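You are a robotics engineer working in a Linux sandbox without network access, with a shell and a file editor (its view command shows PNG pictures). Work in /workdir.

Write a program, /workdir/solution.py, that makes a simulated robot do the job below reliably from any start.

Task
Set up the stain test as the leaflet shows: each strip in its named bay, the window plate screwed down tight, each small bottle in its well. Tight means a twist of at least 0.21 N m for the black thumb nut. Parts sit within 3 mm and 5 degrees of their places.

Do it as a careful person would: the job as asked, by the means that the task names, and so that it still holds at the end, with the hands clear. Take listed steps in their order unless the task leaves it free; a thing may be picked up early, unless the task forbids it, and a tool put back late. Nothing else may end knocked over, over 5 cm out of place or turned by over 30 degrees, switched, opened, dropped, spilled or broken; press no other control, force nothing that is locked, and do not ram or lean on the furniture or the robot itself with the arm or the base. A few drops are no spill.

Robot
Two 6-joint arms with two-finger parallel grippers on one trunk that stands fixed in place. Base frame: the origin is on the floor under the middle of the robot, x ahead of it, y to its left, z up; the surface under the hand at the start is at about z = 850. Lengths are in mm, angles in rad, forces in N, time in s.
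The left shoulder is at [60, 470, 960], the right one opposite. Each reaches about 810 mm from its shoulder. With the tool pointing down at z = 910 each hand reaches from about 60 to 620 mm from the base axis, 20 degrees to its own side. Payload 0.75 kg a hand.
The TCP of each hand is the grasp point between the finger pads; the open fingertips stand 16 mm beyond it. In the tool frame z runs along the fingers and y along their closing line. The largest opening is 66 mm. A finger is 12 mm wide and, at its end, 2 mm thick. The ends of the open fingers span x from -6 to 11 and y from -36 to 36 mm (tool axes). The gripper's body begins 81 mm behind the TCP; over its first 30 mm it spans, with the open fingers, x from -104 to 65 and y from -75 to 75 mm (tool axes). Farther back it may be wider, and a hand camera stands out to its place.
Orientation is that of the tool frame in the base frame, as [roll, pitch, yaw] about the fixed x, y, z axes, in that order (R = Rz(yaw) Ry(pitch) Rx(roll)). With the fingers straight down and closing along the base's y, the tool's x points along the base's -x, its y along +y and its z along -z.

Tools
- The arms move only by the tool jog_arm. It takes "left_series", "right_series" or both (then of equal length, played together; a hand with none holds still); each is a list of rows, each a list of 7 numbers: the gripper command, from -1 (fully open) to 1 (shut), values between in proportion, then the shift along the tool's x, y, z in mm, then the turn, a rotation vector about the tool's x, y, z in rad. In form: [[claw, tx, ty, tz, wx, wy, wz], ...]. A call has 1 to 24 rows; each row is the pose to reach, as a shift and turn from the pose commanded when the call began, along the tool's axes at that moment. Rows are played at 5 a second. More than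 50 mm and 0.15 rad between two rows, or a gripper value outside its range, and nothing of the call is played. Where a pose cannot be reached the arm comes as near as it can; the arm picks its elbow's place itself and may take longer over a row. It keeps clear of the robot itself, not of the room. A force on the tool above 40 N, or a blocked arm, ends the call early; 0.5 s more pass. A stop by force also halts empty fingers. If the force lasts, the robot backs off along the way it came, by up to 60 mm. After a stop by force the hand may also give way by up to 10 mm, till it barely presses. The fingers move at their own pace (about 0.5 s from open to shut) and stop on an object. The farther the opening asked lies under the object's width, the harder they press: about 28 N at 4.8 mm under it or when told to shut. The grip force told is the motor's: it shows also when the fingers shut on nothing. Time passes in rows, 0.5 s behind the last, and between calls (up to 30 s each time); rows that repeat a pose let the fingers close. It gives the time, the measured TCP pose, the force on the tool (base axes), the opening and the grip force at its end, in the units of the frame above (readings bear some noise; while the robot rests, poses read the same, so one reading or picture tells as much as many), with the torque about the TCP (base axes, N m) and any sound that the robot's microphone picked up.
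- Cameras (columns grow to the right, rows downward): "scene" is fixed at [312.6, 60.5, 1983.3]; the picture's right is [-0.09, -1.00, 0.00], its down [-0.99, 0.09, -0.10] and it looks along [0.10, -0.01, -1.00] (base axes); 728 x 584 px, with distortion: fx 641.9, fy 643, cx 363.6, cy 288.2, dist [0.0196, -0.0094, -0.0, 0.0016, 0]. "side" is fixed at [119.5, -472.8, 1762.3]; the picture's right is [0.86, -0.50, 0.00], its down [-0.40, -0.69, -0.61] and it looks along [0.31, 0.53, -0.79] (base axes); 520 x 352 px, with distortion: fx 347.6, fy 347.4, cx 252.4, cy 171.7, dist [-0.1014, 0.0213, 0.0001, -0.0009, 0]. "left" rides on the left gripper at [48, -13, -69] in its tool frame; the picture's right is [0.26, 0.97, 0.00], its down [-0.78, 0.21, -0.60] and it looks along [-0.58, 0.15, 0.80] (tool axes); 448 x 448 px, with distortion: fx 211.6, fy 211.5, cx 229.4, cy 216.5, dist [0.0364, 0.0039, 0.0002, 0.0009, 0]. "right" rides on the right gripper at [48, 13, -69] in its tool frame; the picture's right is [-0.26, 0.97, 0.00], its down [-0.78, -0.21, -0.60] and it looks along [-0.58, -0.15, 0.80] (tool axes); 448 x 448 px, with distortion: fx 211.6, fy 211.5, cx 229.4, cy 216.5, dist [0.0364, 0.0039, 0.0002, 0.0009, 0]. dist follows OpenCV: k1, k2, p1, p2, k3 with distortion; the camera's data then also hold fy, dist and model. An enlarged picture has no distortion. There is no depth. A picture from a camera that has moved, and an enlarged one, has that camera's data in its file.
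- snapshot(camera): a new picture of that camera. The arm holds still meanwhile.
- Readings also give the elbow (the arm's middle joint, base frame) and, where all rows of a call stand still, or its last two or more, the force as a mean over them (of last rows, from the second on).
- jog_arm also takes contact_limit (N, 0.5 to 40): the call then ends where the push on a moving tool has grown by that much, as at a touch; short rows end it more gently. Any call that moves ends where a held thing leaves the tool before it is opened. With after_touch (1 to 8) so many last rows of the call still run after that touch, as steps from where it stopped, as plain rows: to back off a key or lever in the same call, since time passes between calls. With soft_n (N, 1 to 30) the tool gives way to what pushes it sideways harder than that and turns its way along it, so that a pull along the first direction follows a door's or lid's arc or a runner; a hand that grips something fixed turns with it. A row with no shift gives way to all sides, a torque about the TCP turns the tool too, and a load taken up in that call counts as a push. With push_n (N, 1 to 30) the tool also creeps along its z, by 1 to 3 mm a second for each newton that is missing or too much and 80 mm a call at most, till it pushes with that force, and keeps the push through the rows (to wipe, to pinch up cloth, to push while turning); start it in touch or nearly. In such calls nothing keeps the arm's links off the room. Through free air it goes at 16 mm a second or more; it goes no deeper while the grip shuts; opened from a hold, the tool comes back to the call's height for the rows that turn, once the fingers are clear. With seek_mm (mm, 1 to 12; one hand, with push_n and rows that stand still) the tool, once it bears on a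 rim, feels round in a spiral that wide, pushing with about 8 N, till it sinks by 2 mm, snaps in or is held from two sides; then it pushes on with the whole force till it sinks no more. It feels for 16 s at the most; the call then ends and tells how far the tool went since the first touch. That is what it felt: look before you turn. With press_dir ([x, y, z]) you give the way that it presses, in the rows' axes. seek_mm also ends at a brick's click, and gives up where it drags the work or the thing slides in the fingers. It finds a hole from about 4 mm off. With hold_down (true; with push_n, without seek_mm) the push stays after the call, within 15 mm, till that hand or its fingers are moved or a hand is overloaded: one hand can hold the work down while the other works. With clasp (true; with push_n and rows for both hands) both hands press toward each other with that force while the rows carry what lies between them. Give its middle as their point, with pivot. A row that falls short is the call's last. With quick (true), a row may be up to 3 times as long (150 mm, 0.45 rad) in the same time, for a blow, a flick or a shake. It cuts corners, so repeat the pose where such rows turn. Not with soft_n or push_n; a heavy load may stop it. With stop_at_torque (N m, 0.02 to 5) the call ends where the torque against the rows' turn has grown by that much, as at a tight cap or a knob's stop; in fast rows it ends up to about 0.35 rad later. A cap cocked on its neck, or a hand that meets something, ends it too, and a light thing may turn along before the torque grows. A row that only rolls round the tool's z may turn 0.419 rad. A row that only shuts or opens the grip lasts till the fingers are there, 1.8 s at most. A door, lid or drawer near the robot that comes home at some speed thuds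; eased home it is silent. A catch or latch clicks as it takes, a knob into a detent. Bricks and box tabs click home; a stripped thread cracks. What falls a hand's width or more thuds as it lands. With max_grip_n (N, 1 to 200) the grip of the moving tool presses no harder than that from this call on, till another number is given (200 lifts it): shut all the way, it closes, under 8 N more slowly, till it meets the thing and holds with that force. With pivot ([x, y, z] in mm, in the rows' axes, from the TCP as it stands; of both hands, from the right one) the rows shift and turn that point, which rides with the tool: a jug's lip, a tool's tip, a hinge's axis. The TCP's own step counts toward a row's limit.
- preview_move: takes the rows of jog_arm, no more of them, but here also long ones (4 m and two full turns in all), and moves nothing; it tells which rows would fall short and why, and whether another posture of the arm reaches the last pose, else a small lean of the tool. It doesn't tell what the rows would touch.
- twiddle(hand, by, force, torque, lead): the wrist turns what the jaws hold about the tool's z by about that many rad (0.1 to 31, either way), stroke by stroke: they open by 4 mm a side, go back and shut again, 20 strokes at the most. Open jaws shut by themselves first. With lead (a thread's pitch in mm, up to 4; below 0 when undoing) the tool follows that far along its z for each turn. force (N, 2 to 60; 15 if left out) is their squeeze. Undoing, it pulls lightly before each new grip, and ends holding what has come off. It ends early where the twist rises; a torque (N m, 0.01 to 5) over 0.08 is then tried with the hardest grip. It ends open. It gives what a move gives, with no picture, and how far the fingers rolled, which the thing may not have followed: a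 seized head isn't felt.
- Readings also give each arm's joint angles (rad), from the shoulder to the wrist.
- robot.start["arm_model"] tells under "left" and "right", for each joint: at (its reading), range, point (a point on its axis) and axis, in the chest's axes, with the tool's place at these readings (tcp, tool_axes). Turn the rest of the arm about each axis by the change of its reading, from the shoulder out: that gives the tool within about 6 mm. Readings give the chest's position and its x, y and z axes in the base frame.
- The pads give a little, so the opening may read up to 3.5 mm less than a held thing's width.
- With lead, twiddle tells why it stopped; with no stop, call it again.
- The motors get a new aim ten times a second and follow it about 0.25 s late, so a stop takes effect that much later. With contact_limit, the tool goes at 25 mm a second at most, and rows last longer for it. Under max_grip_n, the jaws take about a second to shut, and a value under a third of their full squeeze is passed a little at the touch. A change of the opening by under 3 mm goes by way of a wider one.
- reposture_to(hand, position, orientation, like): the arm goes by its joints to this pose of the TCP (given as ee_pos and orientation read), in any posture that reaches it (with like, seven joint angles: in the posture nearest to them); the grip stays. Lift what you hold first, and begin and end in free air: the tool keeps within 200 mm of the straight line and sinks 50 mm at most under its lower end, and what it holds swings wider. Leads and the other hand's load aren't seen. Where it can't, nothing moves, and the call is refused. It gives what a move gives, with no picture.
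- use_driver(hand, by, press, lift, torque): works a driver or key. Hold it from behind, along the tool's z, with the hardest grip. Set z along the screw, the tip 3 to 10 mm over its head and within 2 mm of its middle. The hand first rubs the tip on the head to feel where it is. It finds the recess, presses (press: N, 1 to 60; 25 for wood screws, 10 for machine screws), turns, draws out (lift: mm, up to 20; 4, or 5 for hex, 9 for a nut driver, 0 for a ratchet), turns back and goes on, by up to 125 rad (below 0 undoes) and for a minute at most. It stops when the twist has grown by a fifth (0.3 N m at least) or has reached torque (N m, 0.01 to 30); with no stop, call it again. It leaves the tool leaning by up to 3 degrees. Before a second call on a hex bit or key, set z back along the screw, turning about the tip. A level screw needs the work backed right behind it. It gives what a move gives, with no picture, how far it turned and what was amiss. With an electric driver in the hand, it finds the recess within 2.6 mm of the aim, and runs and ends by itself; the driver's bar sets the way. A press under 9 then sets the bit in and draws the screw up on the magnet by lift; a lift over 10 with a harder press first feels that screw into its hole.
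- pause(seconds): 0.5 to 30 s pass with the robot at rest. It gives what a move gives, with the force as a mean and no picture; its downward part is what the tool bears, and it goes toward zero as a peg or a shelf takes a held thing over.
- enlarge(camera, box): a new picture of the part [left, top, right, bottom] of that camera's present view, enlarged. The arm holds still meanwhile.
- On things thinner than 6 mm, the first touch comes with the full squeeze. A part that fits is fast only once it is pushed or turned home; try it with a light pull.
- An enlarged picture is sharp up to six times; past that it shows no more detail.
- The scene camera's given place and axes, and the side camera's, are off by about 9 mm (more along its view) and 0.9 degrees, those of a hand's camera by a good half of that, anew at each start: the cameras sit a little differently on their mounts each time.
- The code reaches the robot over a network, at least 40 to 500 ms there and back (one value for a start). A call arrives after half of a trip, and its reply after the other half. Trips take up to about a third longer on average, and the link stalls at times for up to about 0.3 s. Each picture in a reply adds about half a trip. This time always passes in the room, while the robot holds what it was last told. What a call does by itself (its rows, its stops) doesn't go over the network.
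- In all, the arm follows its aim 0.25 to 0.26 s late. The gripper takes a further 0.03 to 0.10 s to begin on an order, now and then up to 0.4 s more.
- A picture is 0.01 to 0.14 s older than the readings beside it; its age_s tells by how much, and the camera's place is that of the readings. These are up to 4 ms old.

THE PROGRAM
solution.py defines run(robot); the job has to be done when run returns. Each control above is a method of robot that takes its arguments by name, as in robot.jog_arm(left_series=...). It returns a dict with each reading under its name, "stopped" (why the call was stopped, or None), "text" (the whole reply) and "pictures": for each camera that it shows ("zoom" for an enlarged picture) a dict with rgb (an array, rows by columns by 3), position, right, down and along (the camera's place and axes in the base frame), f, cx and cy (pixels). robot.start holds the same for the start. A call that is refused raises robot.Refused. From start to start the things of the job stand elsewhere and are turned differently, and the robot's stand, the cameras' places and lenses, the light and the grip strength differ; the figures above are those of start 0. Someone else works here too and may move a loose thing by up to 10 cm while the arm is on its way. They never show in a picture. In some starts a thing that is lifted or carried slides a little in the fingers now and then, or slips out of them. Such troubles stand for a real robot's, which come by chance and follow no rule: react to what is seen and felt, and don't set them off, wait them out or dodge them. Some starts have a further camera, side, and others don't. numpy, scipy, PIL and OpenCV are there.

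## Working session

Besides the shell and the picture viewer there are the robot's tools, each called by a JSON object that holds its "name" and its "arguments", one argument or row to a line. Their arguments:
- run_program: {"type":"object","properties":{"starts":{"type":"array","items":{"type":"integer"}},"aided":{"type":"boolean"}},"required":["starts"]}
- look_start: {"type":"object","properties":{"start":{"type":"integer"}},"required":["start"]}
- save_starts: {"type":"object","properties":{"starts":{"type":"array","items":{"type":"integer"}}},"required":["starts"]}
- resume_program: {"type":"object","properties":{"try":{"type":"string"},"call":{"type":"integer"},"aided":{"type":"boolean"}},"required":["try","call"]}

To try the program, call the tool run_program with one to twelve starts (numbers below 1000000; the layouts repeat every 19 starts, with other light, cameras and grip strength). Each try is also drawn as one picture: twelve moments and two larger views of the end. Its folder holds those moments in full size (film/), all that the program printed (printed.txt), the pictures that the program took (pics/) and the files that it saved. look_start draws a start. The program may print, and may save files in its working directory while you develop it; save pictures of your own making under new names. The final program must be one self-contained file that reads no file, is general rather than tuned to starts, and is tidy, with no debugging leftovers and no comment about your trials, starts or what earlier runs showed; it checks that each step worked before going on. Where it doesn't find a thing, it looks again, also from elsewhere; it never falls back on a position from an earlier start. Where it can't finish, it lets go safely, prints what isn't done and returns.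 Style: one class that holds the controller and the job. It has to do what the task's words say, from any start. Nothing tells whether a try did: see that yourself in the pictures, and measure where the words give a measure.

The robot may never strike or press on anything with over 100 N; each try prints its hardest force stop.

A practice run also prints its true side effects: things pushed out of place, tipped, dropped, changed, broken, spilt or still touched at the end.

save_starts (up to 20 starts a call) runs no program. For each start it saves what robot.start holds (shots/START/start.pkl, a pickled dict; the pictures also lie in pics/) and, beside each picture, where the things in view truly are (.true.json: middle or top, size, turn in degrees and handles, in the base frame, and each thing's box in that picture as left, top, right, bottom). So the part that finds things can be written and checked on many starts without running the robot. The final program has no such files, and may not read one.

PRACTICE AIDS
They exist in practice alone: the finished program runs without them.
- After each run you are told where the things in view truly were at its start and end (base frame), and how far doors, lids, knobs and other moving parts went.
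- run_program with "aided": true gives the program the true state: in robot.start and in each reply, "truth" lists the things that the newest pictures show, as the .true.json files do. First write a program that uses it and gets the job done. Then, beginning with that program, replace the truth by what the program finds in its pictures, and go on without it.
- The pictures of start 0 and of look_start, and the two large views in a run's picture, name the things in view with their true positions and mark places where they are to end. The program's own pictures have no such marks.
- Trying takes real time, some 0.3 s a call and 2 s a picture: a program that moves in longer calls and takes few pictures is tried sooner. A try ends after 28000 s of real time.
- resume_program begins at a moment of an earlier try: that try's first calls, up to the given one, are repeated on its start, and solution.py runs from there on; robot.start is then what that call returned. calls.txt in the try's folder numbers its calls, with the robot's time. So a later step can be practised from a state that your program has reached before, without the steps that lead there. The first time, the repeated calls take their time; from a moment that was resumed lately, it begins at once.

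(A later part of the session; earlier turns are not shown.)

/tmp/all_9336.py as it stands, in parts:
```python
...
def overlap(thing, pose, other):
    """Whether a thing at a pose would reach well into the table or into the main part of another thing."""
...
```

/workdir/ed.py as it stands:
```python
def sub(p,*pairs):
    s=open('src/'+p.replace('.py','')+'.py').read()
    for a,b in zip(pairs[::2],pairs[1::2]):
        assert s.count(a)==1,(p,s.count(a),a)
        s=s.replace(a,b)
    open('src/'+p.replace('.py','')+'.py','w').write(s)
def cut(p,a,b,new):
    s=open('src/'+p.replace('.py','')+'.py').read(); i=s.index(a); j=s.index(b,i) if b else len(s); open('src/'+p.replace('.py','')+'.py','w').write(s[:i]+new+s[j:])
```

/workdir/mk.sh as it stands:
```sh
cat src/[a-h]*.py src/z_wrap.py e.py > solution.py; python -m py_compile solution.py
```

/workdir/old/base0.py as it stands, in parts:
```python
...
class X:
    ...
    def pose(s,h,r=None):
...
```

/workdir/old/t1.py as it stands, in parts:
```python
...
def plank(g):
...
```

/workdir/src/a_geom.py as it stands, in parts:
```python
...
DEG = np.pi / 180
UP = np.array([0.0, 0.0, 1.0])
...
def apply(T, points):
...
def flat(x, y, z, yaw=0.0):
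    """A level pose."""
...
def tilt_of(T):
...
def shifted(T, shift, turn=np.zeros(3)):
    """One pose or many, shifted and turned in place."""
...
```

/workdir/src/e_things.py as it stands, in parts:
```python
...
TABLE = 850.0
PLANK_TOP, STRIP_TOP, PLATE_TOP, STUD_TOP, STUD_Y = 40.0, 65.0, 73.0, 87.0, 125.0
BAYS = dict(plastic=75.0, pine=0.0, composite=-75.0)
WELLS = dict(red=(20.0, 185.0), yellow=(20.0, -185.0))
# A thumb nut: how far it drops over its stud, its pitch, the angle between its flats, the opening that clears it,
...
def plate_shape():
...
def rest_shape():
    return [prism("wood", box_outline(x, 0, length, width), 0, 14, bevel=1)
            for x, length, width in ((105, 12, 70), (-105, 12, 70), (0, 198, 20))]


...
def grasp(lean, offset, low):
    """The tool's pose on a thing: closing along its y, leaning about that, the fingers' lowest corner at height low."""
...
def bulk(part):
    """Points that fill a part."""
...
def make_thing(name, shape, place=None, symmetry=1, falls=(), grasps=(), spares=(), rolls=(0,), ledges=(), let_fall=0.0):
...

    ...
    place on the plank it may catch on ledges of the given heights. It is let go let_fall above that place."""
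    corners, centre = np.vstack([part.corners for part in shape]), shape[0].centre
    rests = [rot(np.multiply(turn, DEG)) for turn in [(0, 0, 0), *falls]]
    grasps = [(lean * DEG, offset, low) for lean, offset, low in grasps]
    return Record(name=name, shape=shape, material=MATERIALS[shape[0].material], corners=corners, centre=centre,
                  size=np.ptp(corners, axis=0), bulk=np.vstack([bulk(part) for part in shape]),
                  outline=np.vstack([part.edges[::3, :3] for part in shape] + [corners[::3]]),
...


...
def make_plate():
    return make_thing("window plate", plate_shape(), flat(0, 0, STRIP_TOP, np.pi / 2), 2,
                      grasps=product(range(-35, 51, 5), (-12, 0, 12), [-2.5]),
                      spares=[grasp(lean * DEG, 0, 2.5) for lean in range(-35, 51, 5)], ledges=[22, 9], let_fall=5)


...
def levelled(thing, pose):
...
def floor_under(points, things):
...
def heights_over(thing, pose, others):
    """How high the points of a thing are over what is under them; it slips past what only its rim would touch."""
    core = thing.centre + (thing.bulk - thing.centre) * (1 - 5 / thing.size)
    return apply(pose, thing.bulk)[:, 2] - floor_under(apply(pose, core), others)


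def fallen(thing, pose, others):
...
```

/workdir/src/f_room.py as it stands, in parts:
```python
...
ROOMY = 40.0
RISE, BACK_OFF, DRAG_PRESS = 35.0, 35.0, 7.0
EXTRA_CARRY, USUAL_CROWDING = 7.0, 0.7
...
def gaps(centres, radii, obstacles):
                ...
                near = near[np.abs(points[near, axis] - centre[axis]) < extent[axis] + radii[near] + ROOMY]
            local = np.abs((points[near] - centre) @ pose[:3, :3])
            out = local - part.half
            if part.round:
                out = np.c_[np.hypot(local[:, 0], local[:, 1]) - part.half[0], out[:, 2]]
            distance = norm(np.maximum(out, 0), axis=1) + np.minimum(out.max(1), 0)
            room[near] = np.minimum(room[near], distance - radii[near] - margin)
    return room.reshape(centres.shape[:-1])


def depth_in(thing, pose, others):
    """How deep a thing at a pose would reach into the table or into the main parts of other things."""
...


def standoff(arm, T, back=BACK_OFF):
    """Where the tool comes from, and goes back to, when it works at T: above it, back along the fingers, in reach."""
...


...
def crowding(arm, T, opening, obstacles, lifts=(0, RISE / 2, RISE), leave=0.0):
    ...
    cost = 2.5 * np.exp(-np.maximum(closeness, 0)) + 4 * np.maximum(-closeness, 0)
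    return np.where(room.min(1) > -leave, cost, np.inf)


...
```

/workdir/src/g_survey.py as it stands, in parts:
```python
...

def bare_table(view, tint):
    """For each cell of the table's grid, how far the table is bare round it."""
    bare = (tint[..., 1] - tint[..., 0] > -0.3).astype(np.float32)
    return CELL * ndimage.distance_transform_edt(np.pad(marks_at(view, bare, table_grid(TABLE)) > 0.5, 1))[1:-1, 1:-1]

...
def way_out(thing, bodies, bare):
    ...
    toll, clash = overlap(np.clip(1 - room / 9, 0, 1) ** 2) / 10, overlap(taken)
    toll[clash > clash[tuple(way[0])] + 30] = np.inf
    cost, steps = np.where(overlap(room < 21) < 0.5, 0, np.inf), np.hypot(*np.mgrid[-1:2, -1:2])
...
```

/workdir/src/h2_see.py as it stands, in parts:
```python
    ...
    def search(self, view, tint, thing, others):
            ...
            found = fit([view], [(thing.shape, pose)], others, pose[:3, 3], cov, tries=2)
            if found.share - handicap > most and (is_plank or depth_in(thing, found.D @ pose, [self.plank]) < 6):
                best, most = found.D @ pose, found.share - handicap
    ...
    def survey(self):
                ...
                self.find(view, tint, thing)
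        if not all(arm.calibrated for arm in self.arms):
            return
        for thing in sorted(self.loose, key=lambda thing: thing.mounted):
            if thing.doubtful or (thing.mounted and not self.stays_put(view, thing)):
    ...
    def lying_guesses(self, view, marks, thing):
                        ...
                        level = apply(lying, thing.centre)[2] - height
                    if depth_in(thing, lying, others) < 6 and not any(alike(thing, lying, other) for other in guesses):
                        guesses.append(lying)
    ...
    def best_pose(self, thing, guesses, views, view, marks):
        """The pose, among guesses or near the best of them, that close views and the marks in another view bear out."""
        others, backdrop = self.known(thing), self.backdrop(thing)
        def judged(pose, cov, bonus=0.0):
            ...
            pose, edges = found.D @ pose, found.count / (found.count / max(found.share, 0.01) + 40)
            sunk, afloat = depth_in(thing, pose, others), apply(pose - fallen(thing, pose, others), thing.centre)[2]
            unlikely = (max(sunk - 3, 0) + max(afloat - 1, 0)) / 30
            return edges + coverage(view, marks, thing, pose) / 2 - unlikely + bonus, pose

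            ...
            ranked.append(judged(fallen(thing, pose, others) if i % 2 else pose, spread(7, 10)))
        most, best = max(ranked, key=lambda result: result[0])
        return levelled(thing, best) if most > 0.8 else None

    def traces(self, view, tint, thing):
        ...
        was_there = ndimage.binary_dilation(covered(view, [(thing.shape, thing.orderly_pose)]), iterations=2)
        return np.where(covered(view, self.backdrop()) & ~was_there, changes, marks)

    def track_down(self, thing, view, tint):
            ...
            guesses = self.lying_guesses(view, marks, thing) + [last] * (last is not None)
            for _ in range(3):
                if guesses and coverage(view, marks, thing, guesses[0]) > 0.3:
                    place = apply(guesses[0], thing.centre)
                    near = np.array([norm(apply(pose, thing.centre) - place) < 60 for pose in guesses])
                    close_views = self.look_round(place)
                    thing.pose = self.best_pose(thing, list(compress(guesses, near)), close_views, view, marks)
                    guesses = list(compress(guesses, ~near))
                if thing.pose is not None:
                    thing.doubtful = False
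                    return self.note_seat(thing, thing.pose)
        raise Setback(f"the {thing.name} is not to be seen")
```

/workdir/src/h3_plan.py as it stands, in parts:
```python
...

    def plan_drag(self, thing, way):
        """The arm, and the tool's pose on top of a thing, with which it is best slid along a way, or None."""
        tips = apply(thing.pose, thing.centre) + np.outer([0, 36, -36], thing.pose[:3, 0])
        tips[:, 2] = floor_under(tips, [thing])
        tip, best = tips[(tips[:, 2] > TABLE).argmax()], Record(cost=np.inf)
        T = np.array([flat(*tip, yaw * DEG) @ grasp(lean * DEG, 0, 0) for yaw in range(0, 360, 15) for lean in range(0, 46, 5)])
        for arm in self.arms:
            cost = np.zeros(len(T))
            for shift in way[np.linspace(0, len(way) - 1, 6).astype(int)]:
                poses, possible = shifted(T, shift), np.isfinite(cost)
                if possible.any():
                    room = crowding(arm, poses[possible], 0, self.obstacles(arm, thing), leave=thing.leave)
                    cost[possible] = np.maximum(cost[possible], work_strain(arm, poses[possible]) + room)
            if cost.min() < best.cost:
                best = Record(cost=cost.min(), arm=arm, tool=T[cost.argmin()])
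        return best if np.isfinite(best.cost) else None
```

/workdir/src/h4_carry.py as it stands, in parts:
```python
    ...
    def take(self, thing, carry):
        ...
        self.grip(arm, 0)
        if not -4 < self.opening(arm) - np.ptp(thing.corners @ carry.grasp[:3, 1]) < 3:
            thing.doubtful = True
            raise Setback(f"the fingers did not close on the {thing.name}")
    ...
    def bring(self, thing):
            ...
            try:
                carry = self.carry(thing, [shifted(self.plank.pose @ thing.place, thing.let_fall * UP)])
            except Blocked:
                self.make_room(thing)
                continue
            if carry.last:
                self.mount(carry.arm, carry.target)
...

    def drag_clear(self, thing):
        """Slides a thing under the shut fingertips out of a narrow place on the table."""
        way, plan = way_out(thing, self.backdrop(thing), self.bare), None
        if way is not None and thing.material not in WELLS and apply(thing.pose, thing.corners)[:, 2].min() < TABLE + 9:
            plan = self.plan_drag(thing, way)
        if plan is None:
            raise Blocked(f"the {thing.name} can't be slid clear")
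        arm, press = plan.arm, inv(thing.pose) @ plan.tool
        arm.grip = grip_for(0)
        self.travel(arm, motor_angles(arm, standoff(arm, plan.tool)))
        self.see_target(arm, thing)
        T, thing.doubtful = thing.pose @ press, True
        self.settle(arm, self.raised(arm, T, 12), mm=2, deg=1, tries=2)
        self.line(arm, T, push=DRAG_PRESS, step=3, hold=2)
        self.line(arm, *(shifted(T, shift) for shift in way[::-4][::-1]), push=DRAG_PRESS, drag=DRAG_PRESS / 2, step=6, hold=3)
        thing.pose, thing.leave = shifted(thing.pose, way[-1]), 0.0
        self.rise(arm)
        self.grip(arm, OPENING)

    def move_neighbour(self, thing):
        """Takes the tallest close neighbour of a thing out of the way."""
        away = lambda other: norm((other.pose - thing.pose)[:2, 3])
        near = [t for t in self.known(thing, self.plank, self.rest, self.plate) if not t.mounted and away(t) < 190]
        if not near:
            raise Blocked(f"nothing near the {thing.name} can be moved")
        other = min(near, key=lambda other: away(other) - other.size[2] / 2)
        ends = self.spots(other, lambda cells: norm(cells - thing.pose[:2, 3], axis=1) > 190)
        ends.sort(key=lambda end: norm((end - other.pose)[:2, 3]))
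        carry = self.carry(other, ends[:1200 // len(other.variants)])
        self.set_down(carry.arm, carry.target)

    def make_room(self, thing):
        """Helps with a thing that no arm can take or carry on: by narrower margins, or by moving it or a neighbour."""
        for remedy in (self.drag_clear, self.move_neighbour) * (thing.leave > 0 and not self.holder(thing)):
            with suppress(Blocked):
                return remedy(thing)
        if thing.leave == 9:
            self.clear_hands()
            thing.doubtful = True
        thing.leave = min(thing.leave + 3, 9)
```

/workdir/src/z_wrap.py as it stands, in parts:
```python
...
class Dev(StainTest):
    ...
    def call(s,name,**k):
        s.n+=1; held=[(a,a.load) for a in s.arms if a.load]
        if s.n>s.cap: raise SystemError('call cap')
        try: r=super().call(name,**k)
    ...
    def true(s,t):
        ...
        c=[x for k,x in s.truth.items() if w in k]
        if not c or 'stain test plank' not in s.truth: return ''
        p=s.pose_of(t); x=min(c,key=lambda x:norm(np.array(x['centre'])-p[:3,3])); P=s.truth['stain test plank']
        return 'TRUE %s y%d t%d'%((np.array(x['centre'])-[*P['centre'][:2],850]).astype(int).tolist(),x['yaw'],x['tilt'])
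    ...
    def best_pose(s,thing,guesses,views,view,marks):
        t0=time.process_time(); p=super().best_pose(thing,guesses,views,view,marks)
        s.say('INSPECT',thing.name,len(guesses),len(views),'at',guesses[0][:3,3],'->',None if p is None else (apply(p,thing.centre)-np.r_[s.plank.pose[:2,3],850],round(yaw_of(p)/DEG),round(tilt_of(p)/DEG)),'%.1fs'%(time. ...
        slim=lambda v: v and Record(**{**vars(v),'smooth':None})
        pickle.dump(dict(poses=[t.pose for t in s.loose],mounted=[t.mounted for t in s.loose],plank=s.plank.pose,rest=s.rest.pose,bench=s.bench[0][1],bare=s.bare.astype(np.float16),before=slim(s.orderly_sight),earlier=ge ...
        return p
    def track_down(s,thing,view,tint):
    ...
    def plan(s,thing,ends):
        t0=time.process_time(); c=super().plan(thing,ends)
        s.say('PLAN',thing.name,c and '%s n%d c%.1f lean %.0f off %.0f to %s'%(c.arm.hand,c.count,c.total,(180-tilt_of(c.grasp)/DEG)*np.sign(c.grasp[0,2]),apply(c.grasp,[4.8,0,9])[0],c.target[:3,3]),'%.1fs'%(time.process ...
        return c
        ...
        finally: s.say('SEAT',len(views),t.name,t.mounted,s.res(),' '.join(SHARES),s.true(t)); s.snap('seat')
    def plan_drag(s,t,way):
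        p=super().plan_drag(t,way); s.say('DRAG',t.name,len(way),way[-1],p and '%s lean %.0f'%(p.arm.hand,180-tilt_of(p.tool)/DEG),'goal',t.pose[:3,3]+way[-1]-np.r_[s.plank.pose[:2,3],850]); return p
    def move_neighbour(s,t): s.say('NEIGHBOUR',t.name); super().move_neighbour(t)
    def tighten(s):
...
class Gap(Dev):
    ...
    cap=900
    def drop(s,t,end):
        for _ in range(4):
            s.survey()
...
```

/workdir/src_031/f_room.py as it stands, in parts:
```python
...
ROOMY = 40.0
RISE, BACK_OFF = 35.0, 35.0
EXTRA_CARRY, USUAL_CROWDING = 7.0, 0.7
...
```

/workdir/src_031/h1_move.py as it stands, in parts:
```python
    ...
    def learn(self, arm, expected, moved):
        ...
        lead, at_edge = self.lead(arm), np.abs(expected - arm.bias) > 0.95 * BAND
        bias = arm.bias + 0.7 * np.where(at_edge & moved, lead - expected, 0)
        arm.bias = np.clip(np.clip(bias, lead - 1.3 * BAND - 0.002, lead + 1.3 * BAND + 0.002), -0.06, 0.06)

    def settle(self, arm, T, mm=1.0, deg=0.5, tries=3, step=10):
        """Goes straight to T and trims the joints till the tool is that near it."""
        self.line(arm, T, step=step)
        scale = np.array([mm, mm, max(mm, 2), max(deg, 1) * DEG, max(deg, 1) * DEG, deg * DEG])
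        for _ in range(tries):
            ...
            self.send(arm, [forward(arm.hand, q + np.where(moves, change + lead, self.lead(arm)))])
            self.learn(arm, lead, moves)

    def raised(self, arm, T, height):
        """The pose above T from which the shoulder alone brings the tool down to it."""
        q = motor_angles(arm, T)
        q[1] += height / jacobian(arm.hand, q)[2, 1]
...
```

View /workdir/v/a.png

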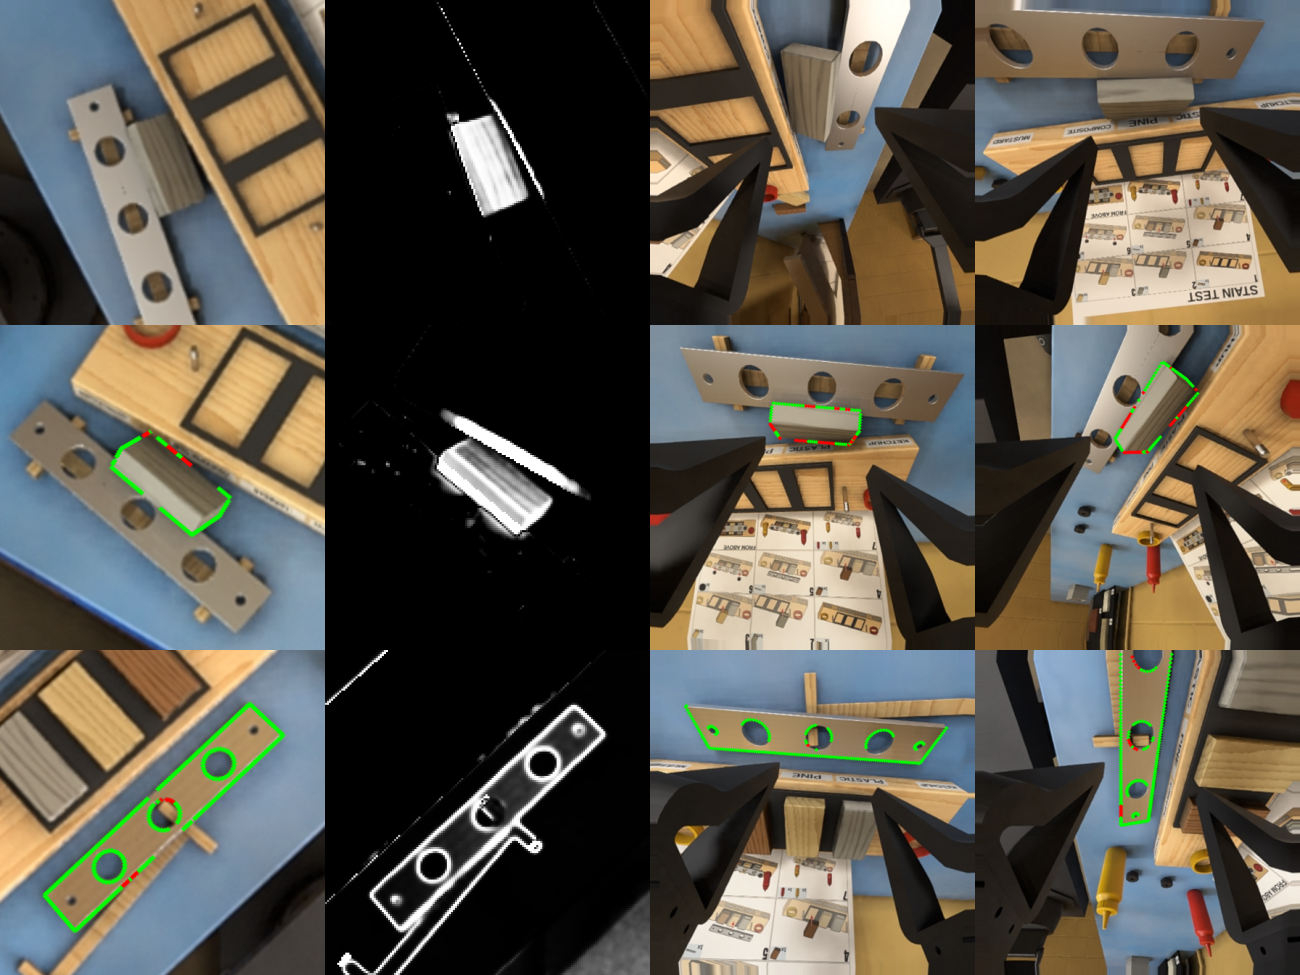

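```bash
cd /workdir; . ./env.sh; sed -n 18,23p src/b_shape.py; sed -n 57,72p src/b_shape.py; grep -n depth_in src/*.py | cut -c1-60; python - <<'EOF'
from ed import *
# holes in gaps, overlap instead of depth_in
sub('f_room','''            local = np.abs((points[near] - centre) @ pose[:3, :3])
            out = local - part.half
''','''            local = (points[near] - centre) @ pose[:3, :3]
            out = np.abs(local) - part.half
''','''            room[near] = np.minimum(room[near], distance''','''            close = distance < 8
            for walls in (hole[hole[:, 2] == 0] for hole in part.holes):
                in_hole = -((local[close] + part.centre) @ walls[:, :3].T + walls[:, 3]).max(1)
                distance[close] = np.maximum(distance[close], np.minimum(in_hole, 8))
            room[near] = np.minimum(room[near], distance''',
'''    return np.where(room.min(1) > -leave, cost, np.inf)''','''    return np.where((room.min(1) > -leave) & (room[:, FINGERS].min(1) > -4), cost, np.inf)''')
cut('f_room','def depth_in(','def standoff(','''def overlap(thing, pose, others):
    """The share of a thing that would, at a pose, lie inside the table or the main parts of other things."""
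    return (gaps(apply(pose, thing.core), np.zeros(1), [(other.shape[:1], other.pose, 0) for other in others]) < -1).mean()


''')
sub('e_things','''    core = thing.centre + (thing.bulk - thing.centre) * (1 - 5 / thing.size)
    return apply(pose, thing.bulk)[:, 2] - floor_under(apply(pose, core), others)''','''    return apply(pose, thing.bulk)[:, 2] - floor_under(apply(pose, thing.core), others)''',
'''    corners, centre = np.vstack([part.corners for part in shape]), shape[0].centre
''','''    corners, centre = np.vstack([part.corners for part in shape]), shape[0].centre
    size, points = np.ptp(corners, axis=0), np.vstack([bulk(part) for part in shape])
''','''size=np.ptp(corners, axis=0), bulk=np.vstack([bulk(part) for part in shape]),''','''size=size, bulk=points, core=centre + (points - centre) * (1 - 5 / size),''',
'((105, 12, 70), (-105, 12, 70), (0, 198, 20))','((0, 198, 20), (105, 12, 70), (-105, 12, 70))',
'''    return make_thing("window plate", plate_shape(), flat(0, 0, STRIP_TOP, np.pi / 2), 2,
                      grasps=product(range(-35, 51, 5), (-12, 0, 12), [-2.5]),
                      spares=[grasp(lean * DEG, 0, 2.5) for lean in range(-35, 51, 5)], ledges=[22, 9], let_fall=5)''',
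'''    """The plate. Where it lies flat it is gripped higher; where its sides are not free, through two of its windows."""
    holds = [np.eye(4)] + [flat(BAYS["plastic"] / 2, 0, 0, side * np.pi / 2) for side in (1, -1)]
    return make_thing("window plate", plate_shape(), flat(0, 0, STRIP_TOP, np.pi / 2), 2,
                      grasps=product(range(-35, 51, 5), (-12, 0, 12), [-2.5]), ledges=[22, 9], let_fall=5,
                      spares=[hold @ grasp(lean * DEG, 0, 2.5) for hold in holds for lean in range(-35, 51, 5)])''',
'''WELLS = dict(''','''BETWEEN_WINDOWS = 44.0
WELLS = dict(''')
sub('h4_carry','''        if not -4 < self.opening(arm) - np.ptp(thing.corners @ carry.grasp[:3, 1]) < 3:
''','''        width = np.ptp(thing.corners @ carry.grasp[:3, 1])
        if not -4 < self.opening(arm) - (width if width < OPENING else BETWEEN_WINDOWS) < 3:
''','''            except Blocked:
                self.make_room(thing)
''','''            except Blocked:
                self.recover()
                self.make_room(thing, ends)
''','''            try:
                carry = self.carry(thing, [shifted(self.plank.pose @ thing.place, thing.let_fall * UP)])
''','''            ends = [shifted(self.plank.pose @ thing.place, thing.let_fall * UP)]
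            try:
                carry = self.carry(thing, ends)
''')
cut('h4_carry','    def drag_clear(',None,'''    def drag_clear(self, thing):
        """Slides a strip or a nut under the shut fingertips out of a narrow place on the table."""
        slides = thing.material in (*BAYS, "black") and apply(thing.pose, thing.corners)[:, 2].min() < TABLE + 9
        way = way_out(thing, self.backdrop(thing), self.bare) if slides else None
        if way is None:
            raise Blocked(f"there is no way to slide the {thing.name}")
        arm, T = self.plan_drag(thing, way)
        arm.grip, press = grip_for(0), inv(thing.pose) @ T
        self.travel(arm, motor_angles(arm, standoff(arm, T)))
        self.see_target(arm, thing)
        T, thing.doubtful = thing.pose @ press, True
        self.settle(arm, self.raised(arm, T, 12), mm=2, deg=1, tries=2)
        self.line(arm, T, push=7, step=3, hold=2)
        self.line(arm, *(shifted(T, shift) for shift in way[::-4][::-1]), push=7, drag=3.5, step=6, hold=3)
        thing.pose, thing.leave = shifted(thing.pose, way[-1]), 0.0
        self.rise(arm)
        self.grip(arm, OPENING)

    def move_neighbour(self, thing, ends):
        """Takes away a neighbour that keeps the hands from a thing."""
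        away = lambda other: norm((other.pose - thing.pose)[:2, 3])
        for other in sorted(self.known(thing, self.plank, self.rest, self.plate), key=away):
            if not other.mounted and away(other) < 190:
                pose, other.pose = other.pose, None
                helps, other.pose = self.plan(thing, ends), pose
                if helps:
                    spots = self.spots(other, lambda cells: norm(cells - thing.pose[:2, 3], axis=1) > 190)
                    spots.sort(key=lambda spot: norm((spot - pose)[:2, 3]))
                    carry = self.carry(other, spots[:1200 // len(other.variants)])
                    return self.set_down(carry.arm, carry.target)
        raise Blocked(f"no neighbour is in the way of the {thing.name}")

    def make_room(self, thing, ends):
        """Helps with a thing that no arm can take or carry on: by moving it or a neighbour, or by narrower margins."""
        if not self.holder(thing):
            with suppress(Blocked):
                return self.drag_clear(thing)
            with suppress(Blocked):
                return self.move_neighbour(thing, ends)
        if thing.leave == 9:
            self.clear_hands()
            thing.doubtful = True
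        thing.leave = min(thing.leave + 3, 9)
''')
cut('h3_plan','    def plan_drag(',None,'''    def plan_drag(self, thing, way):
        """The arm, and the tool's pose on top of a thing, with which it is best slid along a way."""
        tip = apply(thing.pose, thing.centre)
        tip[2] = floor_under(tip[None], [thing])[0]
        T = np.array([flat(*tip, yaw * DEG) @ grasp(lean * DEG, 0, 0) for yaw in range(0, 360, 15) for lean in range(0, 46, 5)])
        costs = np.zeros((2, len(T)))
        for (arm, cost), shift in product(zip(self.arms, costs), way[np.linspace(0, len(way) - 1, 6).astype(int)]):
            poses, possible = shifted(T, shift), np.isfinite(cost)
            if possible.any():
                room = crowding(arm, poses[possible], 0, self.obstacles(arm, thing), leave=thing.leave)
                cost[possible] = np.maximum(cost[possible], work_strain(arm, poses[possible]) + room)
        if not np.isfinite(costs.min()):
            raise Blocked(f"no arm can slide the {thing.name}")
        return self.arms[costs.min(1).argmin()], T[costs.min(0).argmin()]

''')
sub('f_room','RISE, BACK_OFF, DRAG_PRESS = 35.0, 35.0, 7.0','RISE, BACK_OFF = 35.0, 35.0')
sub('g_survey','toll[clash > clash[tuple(way[0])] + 30] = np.inf','toll[clash > clash[tuple(way[0])] + box.sum() / 5] = np.inf',
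'''def bare_table(view, tint):
    """For each cell of the table's grid, how far the table is bare round it."""
    bare = (tint[..., 1] - tint[..., 0] > -0.3).astype(np.float32)
''','''def looks_bare(tint):
    return tint[..., 1] - tint[..., 0] > -0.3


def bare_table(view, tint):
    """For each cell of the table's grid, how far the table is bare round it."""
    bare = looks_bare(tint).astype(np.float32)
''')
sub('h1_move','''        self.line(arm, T, step=step)
        scale =''','''        bias = arm.bias
        self.line(arm, T, step=step)
        scale =''','''            self.learn(arm, lead, moves)
''','''            self.learn(arm, lead, moves)
            if self.tool(arm)[2, 3] > T[2, 3] + 9 and miss[2] * scale[2] < -9:
                arm.bias = bias
                raise Blocked(f"something holds up the {arm.hand} hand")
''')
sub('h2_see','depth_in(thing, found.D @ pose, [self.plank]) < 6','overlap(thing, found.D @ pose, [self.plank]) < 0.12',
'if depth_in(thing, lying, others) < 6 and','if overlap(thing, lying, others) < 0.15 and',
'''            sunk, afloat = depth_in(thing, pose, others), apply(pose - fallen(thing, pose, others), thing.centre)[2]
            unlikely = (max(sunk - 3, 0) + max(afloat - 1, 0)) / 30
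''','''            unlikely = 1.5 * overlap(thing, pose, others) + max(heights_over(thing, pose, others).min() - 3, 0) / 30
''','''        """The pose, among guesses or near the best of them, that close views and the marks in another view bear out."""''',
'''        """The pose, near one of the guesses, that close views and the marks in a far one bear out best, with its score."""''',
'''        most, best = max(ranked, key=lambda result: result[0])
        return levelled(thing, best) if most > 0.8 else None
''','''        return max(ranked, key=lambda result: result[0])
''','''        return np.where(covered(view, self.backdrop()) & ~was_there, changes, marks)
''','''        on_table = np.maximum(marks, 0.8 * changes * ~looks_bare(tint))
        return np.where(was_there, marks, np.where(covered(view, self.backdrop()), changes, on_table))
''','''            for _ in range(3):
                if guesses and coverage(view, marks, thing, guesses[0]) > 0.3:
''','''            results = [(0.8, None)]
            while guesses and coverage(view, marks, thing, guesses[0]) > 0.3 and len(results) < 4 and results[-1][0] < 1.15:
''','''                    place = apply(guesses[0], thing.centre)
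                    near = np.array([norm(apply(pose, thing.centre) - place) < 60 for pose in guesses])
                    close_views = self.look_round(place)
                    thing.pose = self.best_pose(thing, list(compress(guesses, near)), close_views, view, marks)
                    guesses = list(compress(guesses, ~near))
                if thing.pose is not None:
                    thing.doubtful = False
                    return self.note_seat(thing, thing.pose)
''','''                place = apply(guesses[0], thing.centre)
                near = np.array([norm(apply(pose, thing.centre) - place) < 60 for pose in guesses])
                results.append(self.best_pose(thing, list(compress(guesses, near)), self.look_round(place), view, marks))
                guesses = list(compress(guesses, ~near))
            if (pose := max(results, key=lambda result: result[0])[1]) is not None:
                thing.doubtful = False
                return self.note_seat(thing, levelled(thing, pose))
''','''        if not all(arm.calibrated for arm in self.arms):
            return
''','''        if self.rest.pose is not None and (self.plate.doubtful or norm((self.plate.pose - self.rest.pose)[:3, 3]) > 15):
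            seen = self.search(view, tint, self.rest, self.backdrop(self.rest))
            self.rest.pose = self.rest.pose if seen is None else seen
        if not all(arm.calibrated for arm in self.arms):
            return
''')
sub('z_wrap',"t0=time.process_time(); p=super().best_pose(thing,guesses,views,view,marks)","t0=time.process_time(); sc,p=super().best_pose(thing,guesses,views,view,marks)",
"'at',guesses[0][:3,3],'->',","'sc%.2f ->'%sc,","open('case%04d.pkl'%s.n,'wb'))\n        return p","open('case%04d.pkl'%s.n,'wb'))\n        return sc,p",
"p and '%s lean %.0f'%(p.arm.hand,180-tilt_of(p.tool)/DEG)","'%s lean %.0f'%(p[0].hand,180-tilt_of(p[1])/DEG)",
"def move_neighbour(s,t): s.say('NEIGHBOUR',t.name); super().move_neighbour(t)","def move_neighbour(s,t,e): s.say('NEIGHBOUR',t.name); super().move_neighbour(t,e)",
"lean %.0f off %.0f to %s'%(c.arm.hand,c.count,c.total,","lean %.0f off %.0f to %s'%(c.arm.hand+' WIN'*bool(abs(c.grasp[0,1])>.9 and thing is s.plate),c.count,c.total,")
EOF
python lint.py | cut -c1-200; python - <<'EOF'
from t26 import *
fs=[f for f in unique(sorted(glob.glob('runs/032_start*/case*.pkl')))]; print(len(fs)); open('uniq.txt','a').write('\n'+'\n'.join(fs))
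EOF
sed -i 's/looks.append(p),d\[.views.\])\[1\] if norm(p\[:2\]-d\[.at.\]\[:2\])<140 else (looks.append(p),\[\])\[1\]/looks.append(p),d["views"])[1]/' t26.py; time python t26.py
```

```text
def prism_planes(outline, z0, z1):
    side = unit(np.roll(outline, -1, 0) - outline)
    n = np.c_[side[:, 1], -side[:, 0]]
    walls = np.c_[n, np.zeros(len(n)), -(n * outline).sum(1)]
    return np.vstack([walls, [0, 0, 1, -z1], [0, 0, -1, z0]])

def prism(material, outline, z0, z1, holes=(), bevel=0.0, step=3.0, top_only=False, use_edges=True):
    edges = [prism_edges(outline, z0, z1, bevel, step, False, top_only)]
    edges += [prism_edges(h, z0, z1, 0.0, step, True, top_only) for h in holes]
    coarse = lambda o: o[::2] if len(o) > 12 else o
    corners = np.vstack([np.c_[outline, np.full(len(outline), z)] for z in (z0, z1)])
    return solid(material, prism_planes(coarse(outline), z0, z1), corners,
                 np.vstack(edges) if use_edges else np.zeros((0, 11)),
                 [prism_planes(coarse(h), z0 - 1, z1 + 1) for h in holes])


def solid(material, planes, corners, edges, holes=()):
    centre = (corners.min(0) + corners.max(0)) / 2
    return Record(material=MATERIALS.index(material), planes=planes, holes=holes, edges=edges, corners=corners,
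                  centre=centre, radius=norm(corners - centre, axis=1).max(), half=corners.max(0) - centre,
                  round=len(corners) > 16)

src/f_room.py:59:def depth_in(thing, pose, others):
src/h2_see.py:137:            if found.share - handicap > mo
src/h2_see.py:220:                    if depth_in(thing, lyi
src/h2_see.py:243:            sunk, afloat = depth_in(thing,
unused local half in prism_edges
unused local step in wedge
unused local .0 in genexpr
unused local .0 in genexpr
unused local .0 in genexpr
unused local D in lambda
unused local .0 in genexpr
unused local .0 in genexpr
unused local z in upper_part
unused local points in both_fingers
unused local opening in both_fingers
unused local past in grasps_round
unused local panel in bench
unused local .0 in genexpr
unused local .0 in genexpr
unused local view in footprints
unused local marks in footprints
unused local .0 in genexpr
unused local .0 in genexpr
unused local but in known
unused local .0 in genexpr
unused local margin in obstacles
unused local .0 in genexpr
unused local away in look_at
unused local .0 in genexpr
unused local .0 in genexpr
unused local .0 in genexpr
unused local .0 in genexpr
unused local yaws in spots
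unused local cells in lambda
unused local open_and_handy in turning_spots
unused local room in open_and_handy
unused local pose in first_carry
unused local .0 in genexpr
unused local .0 in genexpr
unused local .0 in genexpr
unused local .0 in genexpr
unused local taken in bring_nut
unused local .0 in genexpr
unused local .0 in genexpr
unused local .0 in genexpr
unused globals []
undefined attrs set() unused set()
2041 lines; long: [(198, 130), (295, 123), (350, 121), (364, 123), (584, 121), (621, 123), (644, 121), (681, 125), (733, 121), (736, 124), (802, 123), (863, 122), (916, 126), (956, 123), (1173, 126), 
24
Still running in the background as job /tmp/bash_jobs.1000/d0262c809d91 (pid 10638).
```

```bash
cd /workdir; tail -16 /tmp/bash_jobs.1000/d0262c809d91/stdout | grep -v unused | cut -c1-120
```

```text
2041 lines; long: [(198, 130), (295, 123), (350, 121), (364, 123), (584, 121), (621, 123), (644, 121), (681, 125), (733,
24
98 88 mean s 10.887755102040817
111:0107 plastic WRONG e272 tilt 0/0 true [ 0. 75. 53.] L1 5s
113:0440 thumb n WRONG e7 tilt 150/180 true [  18. -179.   50.] L1 12s
114:0366 window  WRONG e27 tilt 3/0 true [-22. -75.  51.] L2 32s
114:0831 mustard none MISSED true [  -1. -204.  127.] t0 L2 25s
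117:0286 window  WRONG e18 tilt 0/0 true [-34. -73.  51.] L2 31s
117:0294 composi none MISSED true [-102.  -76.   12.] t180 L3 38s
122:0309 composi WRONG e4 tilt 11/0 true [-159.   18.   34.] L3 32s
122:0398 pine st WRONG e220 tilt 18/0 true [-185.  144.   12.] L3 40s
201:0063 plastic WRONG e4 tilt 18/33 true [-97.  55.  23.] L1 11s
204:0088 plastic WRONG e9 tilt 161/0 true [-90. -32.  12.] L3 42s
```

```bash
cd /workdir; sed -i "s/    cap=900\n    def drop/XX/; s/if s.n>s.cap: raise/if s.n>s.cap or s.reading['time']>1.9*s.cap: raise/" src/z_wrap.py; python - <<'EOF'
from ed import *
sub('z_wrap','''    cap=900
    def drop''','''    cap=560
    def drop''')
EOF
sh mk.sh
```

```text
(no output)
```

{"name": "run_program", "arguments": {
  "starts": [200,201,202,203,204,205,206],
  "aided": true
}}

```text
start 200: the program ran to its end; ended at 123 s after 64 calls; force stops 0; side effects: none; picture: runs/033_start200/film.png
truly, at the start (base frame, mm): plastic test strip middle [581.0, 346.0, 862.0], turned -162.0 degrees; pine test strip middle [419.0, 389.0, 862.0], turned 95.0 degrees; composite test strip middle [422.0, 293.0, 862.0], turned -91.0 degrees; window plate middle [367.0, 40.0, 868.0], turned -101.0 degrees; small ketchup bottle middle [610.0, -376.0, 920.0], turned 40.0 degrees; small mustard bottle middle [470.0, -477.0, 920.0], turned 78.0 degrees; black thumb nut middle [361.0, -365.0, 859.0], turned -60.0 degrees; black thumb nut middle [360.0, -260.0, 859.0], turned 52.0 degrees; plate rest middle [367.0, 40.0, 857.0], turned -101.0 degrees; stain test plank middle [510.0, -60.0, 894.0], turned -90.0 degrees; stain test leaflet middle [709.0, -70.0, 983.0], turned -89.0 degrees
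truly, at the end (base frame, mm): plastic test strip middle [409.0, 19.0, 875.0], turned -40.0 degrees; pine test strip middle [419.0, 389.0, 862.0], turned 95.0 degrees; composite test strip middle [422.0, 293.0, 862.0], turned -91.0 degrees; window plate middle [366.0, 40.0, 868.0], turned -101.0 degrees; small ketchup bottle middle [610.0, -376.0, 920.0], turned 40.0 degrees; small mustard bottle middle [470.0, -477.0, 920.0], turned 78.0 degrees; black thumb nut middle [361.0, -365.0, 859.0], turned -60.0 degrees; black thumb nut middle [360.0, -260.0, 859.0], turned 52.0 degrees
  File "solution.py", line 2069, in <lambda>
    p=s.pose_of(t); x=min(c,key=lambda x:norm(np.array(x['centre'])-p[:3,3])); P=s.truth['stain test plank']
                                                                    ~^^^^^^
TypeError: 'NoneType' object is not subscriptable

start 201: the program ran to its end; ended at 158 s after 71 calls; force stops 0; side effects: none; picture: runs/033_start201/film.png
truly, at the start (base frame, mm): plastic test strip middle [558.0, 286.0, 862.0], turned -155.0 degrees; pine test strip middle [418.0, 406.0, 862.0], turned -139.0 degrees; composite test strip middle [300.0, 174.0, 862.0], turned -2.0 degrees; window plate middle [306.0, -136.0, 868.0], turned -95.0 degrees; small ketchup bottle middle [508.0, -369.0, 920.0], turned 86.0 degrees; small mustard bottle middle [367.0, -363.0, 920.0], turned -30.0 degrees; black thumb nut middle [286.0, -371.0, 859.0], turned -72.0 degrees; black thumb nut middle [510.0, -275.0, 859.0], turned 132.0 degrees; plate rest middle [306.0, -136.0, 857.0], turned -95.0 degrees; stain test plank middle [460.0, -10.0, 894.0], turned -90.0 degrees; stain test leaflet middle [669.0, -93.0, 983.0], turned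 -92.0 degrees
truly, at the end (base frame, mm): plastic test strip middle [355.0, 37.0, 874.0], turned -170.0 degrees; pine test strip middle [418.0, 406.0, 862.0], turned -139.0 degrees; composite test strip middle [300.0, 174.0, 862.0], turned -2.0 degrees; window plate middle [306.0, -136.0, 868.0], turned -95.0 degrees; small ketchup bottle middle [508.0, -369.0, 920.0], turned 86.0 degrees; small mustard bottle middle [367.0, -363.0, 920.0], turned -30.0 degrees; black thumb nut middle [286.0, -371.0, 859.0], turned -72.0 degrees; black thumb nut middle [510.0, -275.0, 859.0], turned 132.0 degrees; plate rest middle [306.0, -136.0, 857.0], turned -95.0 degrees
  File "solution.py", line 2069, in <lambda>
    p=s.pose_of(t); x=min(c,key=lambda x:norm(np.array(x['centre'])-p[:3,3])); P=s.truth['stain test plank']
                                                                    ~^^^^^^
TypeError: 'NoneType' object is not subscriptable

start 202: the program ran to its end; ended at 153 s after 72 calls; force stops 0; side effects: none; picture: runs/033_start202/film.png
truly, at the start (base frame, mm): plastic test strip middle [317.0, 462.0, 862.0], turned -77.0 degrees; pine test strip middle [558.0, 422.0, 862.0], turned -105.0 degrees; composite test strip middle [319.0, 331.0, 862.0], turned -78.0 degrees; window plate middle [310.0, -19.0, 868.0], turned -92.0 degrees; small ketchup bottle middle [322.0, -210.0, 920.0], turned 148.0 degrees; small mustard bottle middle [378.0, -329.0, 920.0], turned 96.0 degrees; black thumb nut middle [424.0, -258.0, 859.0], turned -75.0 degrees; black thumb nut middle [291.0, -297.0, 859.0], turned -50.0 degrees; plate rest middle [310.0, -19.0, 857.0], turned -92.0 degrees; stain test plank middle [460.0, 40.0,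 894.0], turned -90.0 degrees; stain test leaflet middle [653.0, 13.0, 983.0], turned -92.0 degrees
truly, at the end (base frame, mm): plastic test strip middle [354.0, 54.0, 874.0], turned 179.0 degrees; pine test strip middle [558.0, 422.0, 862.0], turned -105.0 degrees; composite test strip middle [319.0, 331.0, 862.0], turned -78.0 degrees; window plate middle [310.0, -19.0, 868.0], turned -91.0 degrees; small ketchup bottle middle [322.0, -210.0, 920.0], turned 148.0 degrees; small mustard bottle middle [378.0, -329.0, 920.0], turned 96.0 degrees; black thumb nut middle [424.0, -258.0, 859.0], turned -75.0 degrees; black thumb nut middle [291.0, -297.0, 859.0], turned -50.0 degrees; plate rest middle [310.0, -19.0, 857.0], turned -91.0 degrees
  File "solution.py", line 2069, in <lambda>
    p=s.pose_of(t); x=min(c,key=lambda x:norm(np.array(x['centre'])-p[:3,3])); P=s.truth['stain test plank']
                                                                    ~^^^^^^
TypeError: 'NoneType' object is not subscriptable

start 203: the program ran to its end; ended at 197 s after 82 calls; force stops 0; side effects: none; picture: runs/033_start203/film.png
truly, at the start (base frame, mm): plastic test strip middle [581.0, 383.0, 862.0], turned -44.0 degrees; pine test strip middle [344.0, 423.0, 862.0], turned -72.0 degrees; composite test strip middle [322.0, 294.0, 862.0], turned -13.0 degrees; window plate middle [317.0, -71.0, 868.0], turned -100.0 degrees; small ketchup bottle middle [336.0, -407.0, 920.0], turned 157.0 degrees; small mustard bottle middle [315.0, -328.0, 920.0], turned 6.0 degrees; black thumb nut middle [465.0, -286.0, 859.0], turned 103.0 degrees; black thumb nut middle [509.0, -218.0, 859.0], turned -14.0 degrees; plate rest middle [317.0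, -71.0, 857.0], turned -100.0 degrees; stain test plank middle [460.0, 40.0, 894.0], turned -90.0 degrees; stain test leaflet middle [656.0, 15.0, 983.0], turned -87.0 degrees
truly, at the end (base frame, mm): plastic test strip middle [355.0, 46.0, 884.0], turned -176.0 degrees; pine test strip middle [344.0, 423.0, 862.0], turned -72.0 degrees; composite test strip middle [322.0, 294.0, 862.0], turned -13.0 degrees; window plate middle [317.0, -71.0, 868.0], turned -100.0 degrees; small ketchup bottle middle [336.0, -407.0, 920.0], turned 157.0 degrees; small mustard bottle middle [315.0, -328.0, 920.0], turned 6.0 degrees; black thumb nut middle [465.0, -286.0, 859.0], turned 103.0 degrees; black thumb nut middle [509.0, -218.0, 859.0], turned -14.0 degrees; plate rest middle [317.0, -71.0, 857.0], turned -100.0 degrees
  File "solution.py", line 2069, in <lambda>
    p=s.pose_of(t); x=min(c,key=lambda x:norm(np.array(x['centre'])-p[:3,3])); P=s.truth['stain test plank']
                                                                    ~^^^^^^
TypeError: 'NoneType' object is not subscriptable

start 204: the program ran to its end; ended at 107 s after 60 calls; force stops 0; side effects: none; picture: runs/033_start204/film.png
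truly, at the start (base frame, mm): plastic test strip middle [497.0, 297.0, 862.0], turned -124.0 degrees; pine test strip middle [360.0, 369.0, 862.0], turned -114.0 degrees; composite test strip middle [321.0, 234.0, 862.0], turned -21.0 degrees; window plate middle [333.0, 2.0, 868.0], turned -90.0 degrees; small ketchup bottle middle [566.0, -322.0, 920.0], turned 45.0 degrees; small mustard bottle middle [423.0, -313.0, 920.0], turned 131.0 degrees; black thumb nut middle [318.0, -316.0, 859.0], turned -103.0 degrees; black thumb nut middle [303.0, -385.0, 859.0], turned 68.0 degrees; plate rest middle [333.0, 2.0, 857.0], turned -90.0 degrees; stain test plank middle [460.0, -10.0, 894.0], turned -90.0 degrees; stain test leaflet middle [653.0, 17.0, 983.0], turned -92.0 degrees
truly, at the end (base frame, mm): plastic test strip middle [362.0, -41.0, 884.0], turned 179.0 degrees; pine test strip middle [360.0, 369.0, 862.0], turned -114.0 degrees; composite test strip middle [321.0, 234.0, 862.0], turned -21.0 degrees; window plate middle [333.0, 2.0, 868.0], turned -90.0 degrees; small ketchup bottle middle [566.0, -322.0, 920.0], turned 45.0 degrees; small mustard bottle middle [423.0, -313.0, 920.0], turned 131.0 degrees; black thumb nut middle [318.0, -316.0, 859.0], turned -103.0 degrees; black thumb nut middle [303.0, -385.0, 859.0], turned 68.0 degrees
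  File "solution.py", line 2069, in <lambda>
    p=s.pose_of(t); x=min(c,key=lambda x:norm(np.array(x['centre'])-p[:3,3])); P=s.truth['stain test plank']
                                                                    ~^^^^^^
TypeError: 'NoneType' object is not subscriptable

start 205: the program ran to its end; ended at 124 s after 65 calls; force stops 0; side effects: none; picture: runs/033_start205/film.png
truly, at the start (base frame, mm): plastic test strip middle [600.0, 331.0, 862.0], turned -26.0 degrees; pine test strip middle [334.0, 506.0, 862.0], turned 15.0 degrees; composite test strip middle [436.0, 424.0, 862.0], turned -17.0 degrees; window plate middle [313.0, 195.0, 868.0], turned -84.0 degrees; small ketchup bottle middle [538.0, -317.0, 920.0], turned 78.0 degrees; small mustard bottle middle [310.0, -148.0, 920.0], turned 139.0 degrees; black thumb nut middle [350.0, -228.0, 859.0], turned -93.0 degrees; black thumb nut middle [441.0, -249.0, 859.0], turned -126.0 degrees; plate rest middle [313.0, 195.0, 857.0], turned -84.0 degrees; stain test plank middle [460.0, 90.0, 894.0], turned -90.0 degrees; stain test leaflet middle [657.0, -21.0, 983.0], turned -90.0 degrees
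truly, at the end (base frame, mm): plastic test strip middle [352.0, 24.0, 876.0], turned 169.0 degrees; pine test strip middle [334.0, 506.0, 862.0], turned 15.0 degrees; composite test strip middle [436.0, 424.0, 862.0], turned -17.0 degrees; window plate middle [313.0, 195.0, 868.0], turned -84.0 degrees; small ketchup bottle middle [538.0, -317.0, 920.0], turned 78.0 degrees; small mustard bottle middle [310.0, -148.0, 920.0], turned 139.0 degrees; black thumb nut middle [350.0, -228.0, 859.0], turned -93.0 degrees; black thumb nut middle [441.0, -249.0, 859.0], turned -126.0 degrees; plate rest middle [313.0, 195.0, 857.0], turned -84.0 degrees
  File "solution.py", line 2069, in <lambda>
    p=s.pose_of(t); x=min(c,key=lambda x:norm(np.array(x['centre'])-p[:3,3])); P=s.truth['stain test plank']
                                                                    ~^^^^^^
TypeError: 'NoneType' object is not subscriptable

start 206: the program ran to its end; ended at 170 s after 74 calls; force stops 0; side effects: none; picture: runs/033_start206/film.png
truly, at the start (base frame, mm): plastic test strip middle [645.0, 322.0, 862.0], turned -17.0 degrees; pine test strip middle [498.0, 296.0, 862.0], turned 27.0 degrees; composite test strip middle [526.0, 402.0, 862.0], turned -96.0 degrees; window plate middle [350.0, -40.0, 868.0], turned -99.0 degrees; small ketchup bottle middle [397.0, -361.0, 920.0], turned 166.0 degrees; small mustard bottle middle [516.0, -343.0, 920.0], turned -98.0 degrees; black thumb nut middle [577.0, -333.0, 859.0], turned 10.0 degrees; black thumb nut middle [366.0, -296.0, 859.0], turned 24.0 degrees; plate rest middle [350.0, -40.0, 857.0], turned -99.0 degrees; stain test plank middle [510.0, -10.0, 894.0], turned -90.0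 degrees
truly, at the end (base frame, mm): plastic test strip middle [407.0, -8.0, 873.0], turned 173.0 degrees; pine test strip middle [498.0, 296.0, 862.0], turned 27.0 degrees; composite test strip middle [526.0, 402.0, 862.0], turned -96.0 degrees; window plate middle [350.0, -40.0, 868.0], turned -99.0 degrees; small ketchup bottle middle [397.0, -361.0, 920.0], turned 166.0 degrees; small mustard bottle middle [516.0, -343.0, 920.0], turned -98.0 degrees; black thumb nut middle [577.0, -333.0, 859.0], turned 10.0 degrees; black thumb nut middle [366.0, -296.0, 859.0], turned 24.0 degrees
  File "solution.py", line 2069, in <lambda>
    p=s.pose_of(t); x=min(c,key=lambda x:norm(np.array(x['centre'])-p[:3,3])); P=s.truth['stain test plank']
                                                                    ~^^^^^^
TypeError: 'NoneType' object is not subscriptable
```

```bash
cd /workdir; python - <<'EOF'
from ed import *
sub('z_wrap',"if not c or 'stain test plank' not in s.truth: return ''","if not c or 'stain test plank' not in s.truth: return ''\n        if s.pose_of(t) is None: return ''")
EOF
sh mk.sh; grep -h INSPECT runs/033_start*/log.txt | cut -c1-130
```

```text
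#64 t123  INSPECT plastic strip 21 2 sc1.16 -> (array([-101.9,   79.3,   24.6]), 83, 90) 8.2s
#63 t128  INSPECT plastic strip 15 2 sc1.04 -> (array([-105.4,   46.6,   22.5]), 100, 35) 12.4s
#71 t158  INSPECT plastic strip 2 2 sc0.96 -> (array([-104.4,   46.6,   30.9]), -79, 3) 10.5s
#64 t122  INSPECT plastic strip 18 2 sc0.89 -> (array([-107.6,   15. ,   38.7]), 81, 131) 14.5s
#72 t152  INSPECT plastic strip 6 2 sc1.10 -> (array([-105.6,   13.6,   21.7]), 92, 142) 11.2s
#66 t140  INSPECT plastic strip 27 2 sc1.10 -> (array([-105.8,    5.8,   32.6]), 94, 2) 12.1s
#74 t170  INSPECT plastic strip 2 2 sc1.08 -> (array([-105.4,    5.7,   33.1]), -79, 179) 8.9s
#82 t197  INSPECT plastic strip 4 2 sc1.04 -> (array([-105.5,    5.8,   33.1]), 94, 2) 13.2s
#60 t107  INSPECT plastic strip 16 2 sc1.22 -> (array([-98.7, -30.7,  32.3]), 89, 12) 4.9s
#65 t123  INSPECT plastic strip 22 2 sc1.20 -> (array([-107.5,  -67.7,   24. ]), 79, 14) 4.9s
#66 t138  INSPECT plastic strip 11 2 sc0.92 -> (array([-103.3,    3.2,   24.9]), -97, 31) 14.2s
#74 t170  INSPECT plastic strip 2 2 sc1.11 -> (array([-103.3,    3. ,   21.5]), -98, 152) 10.9s
```

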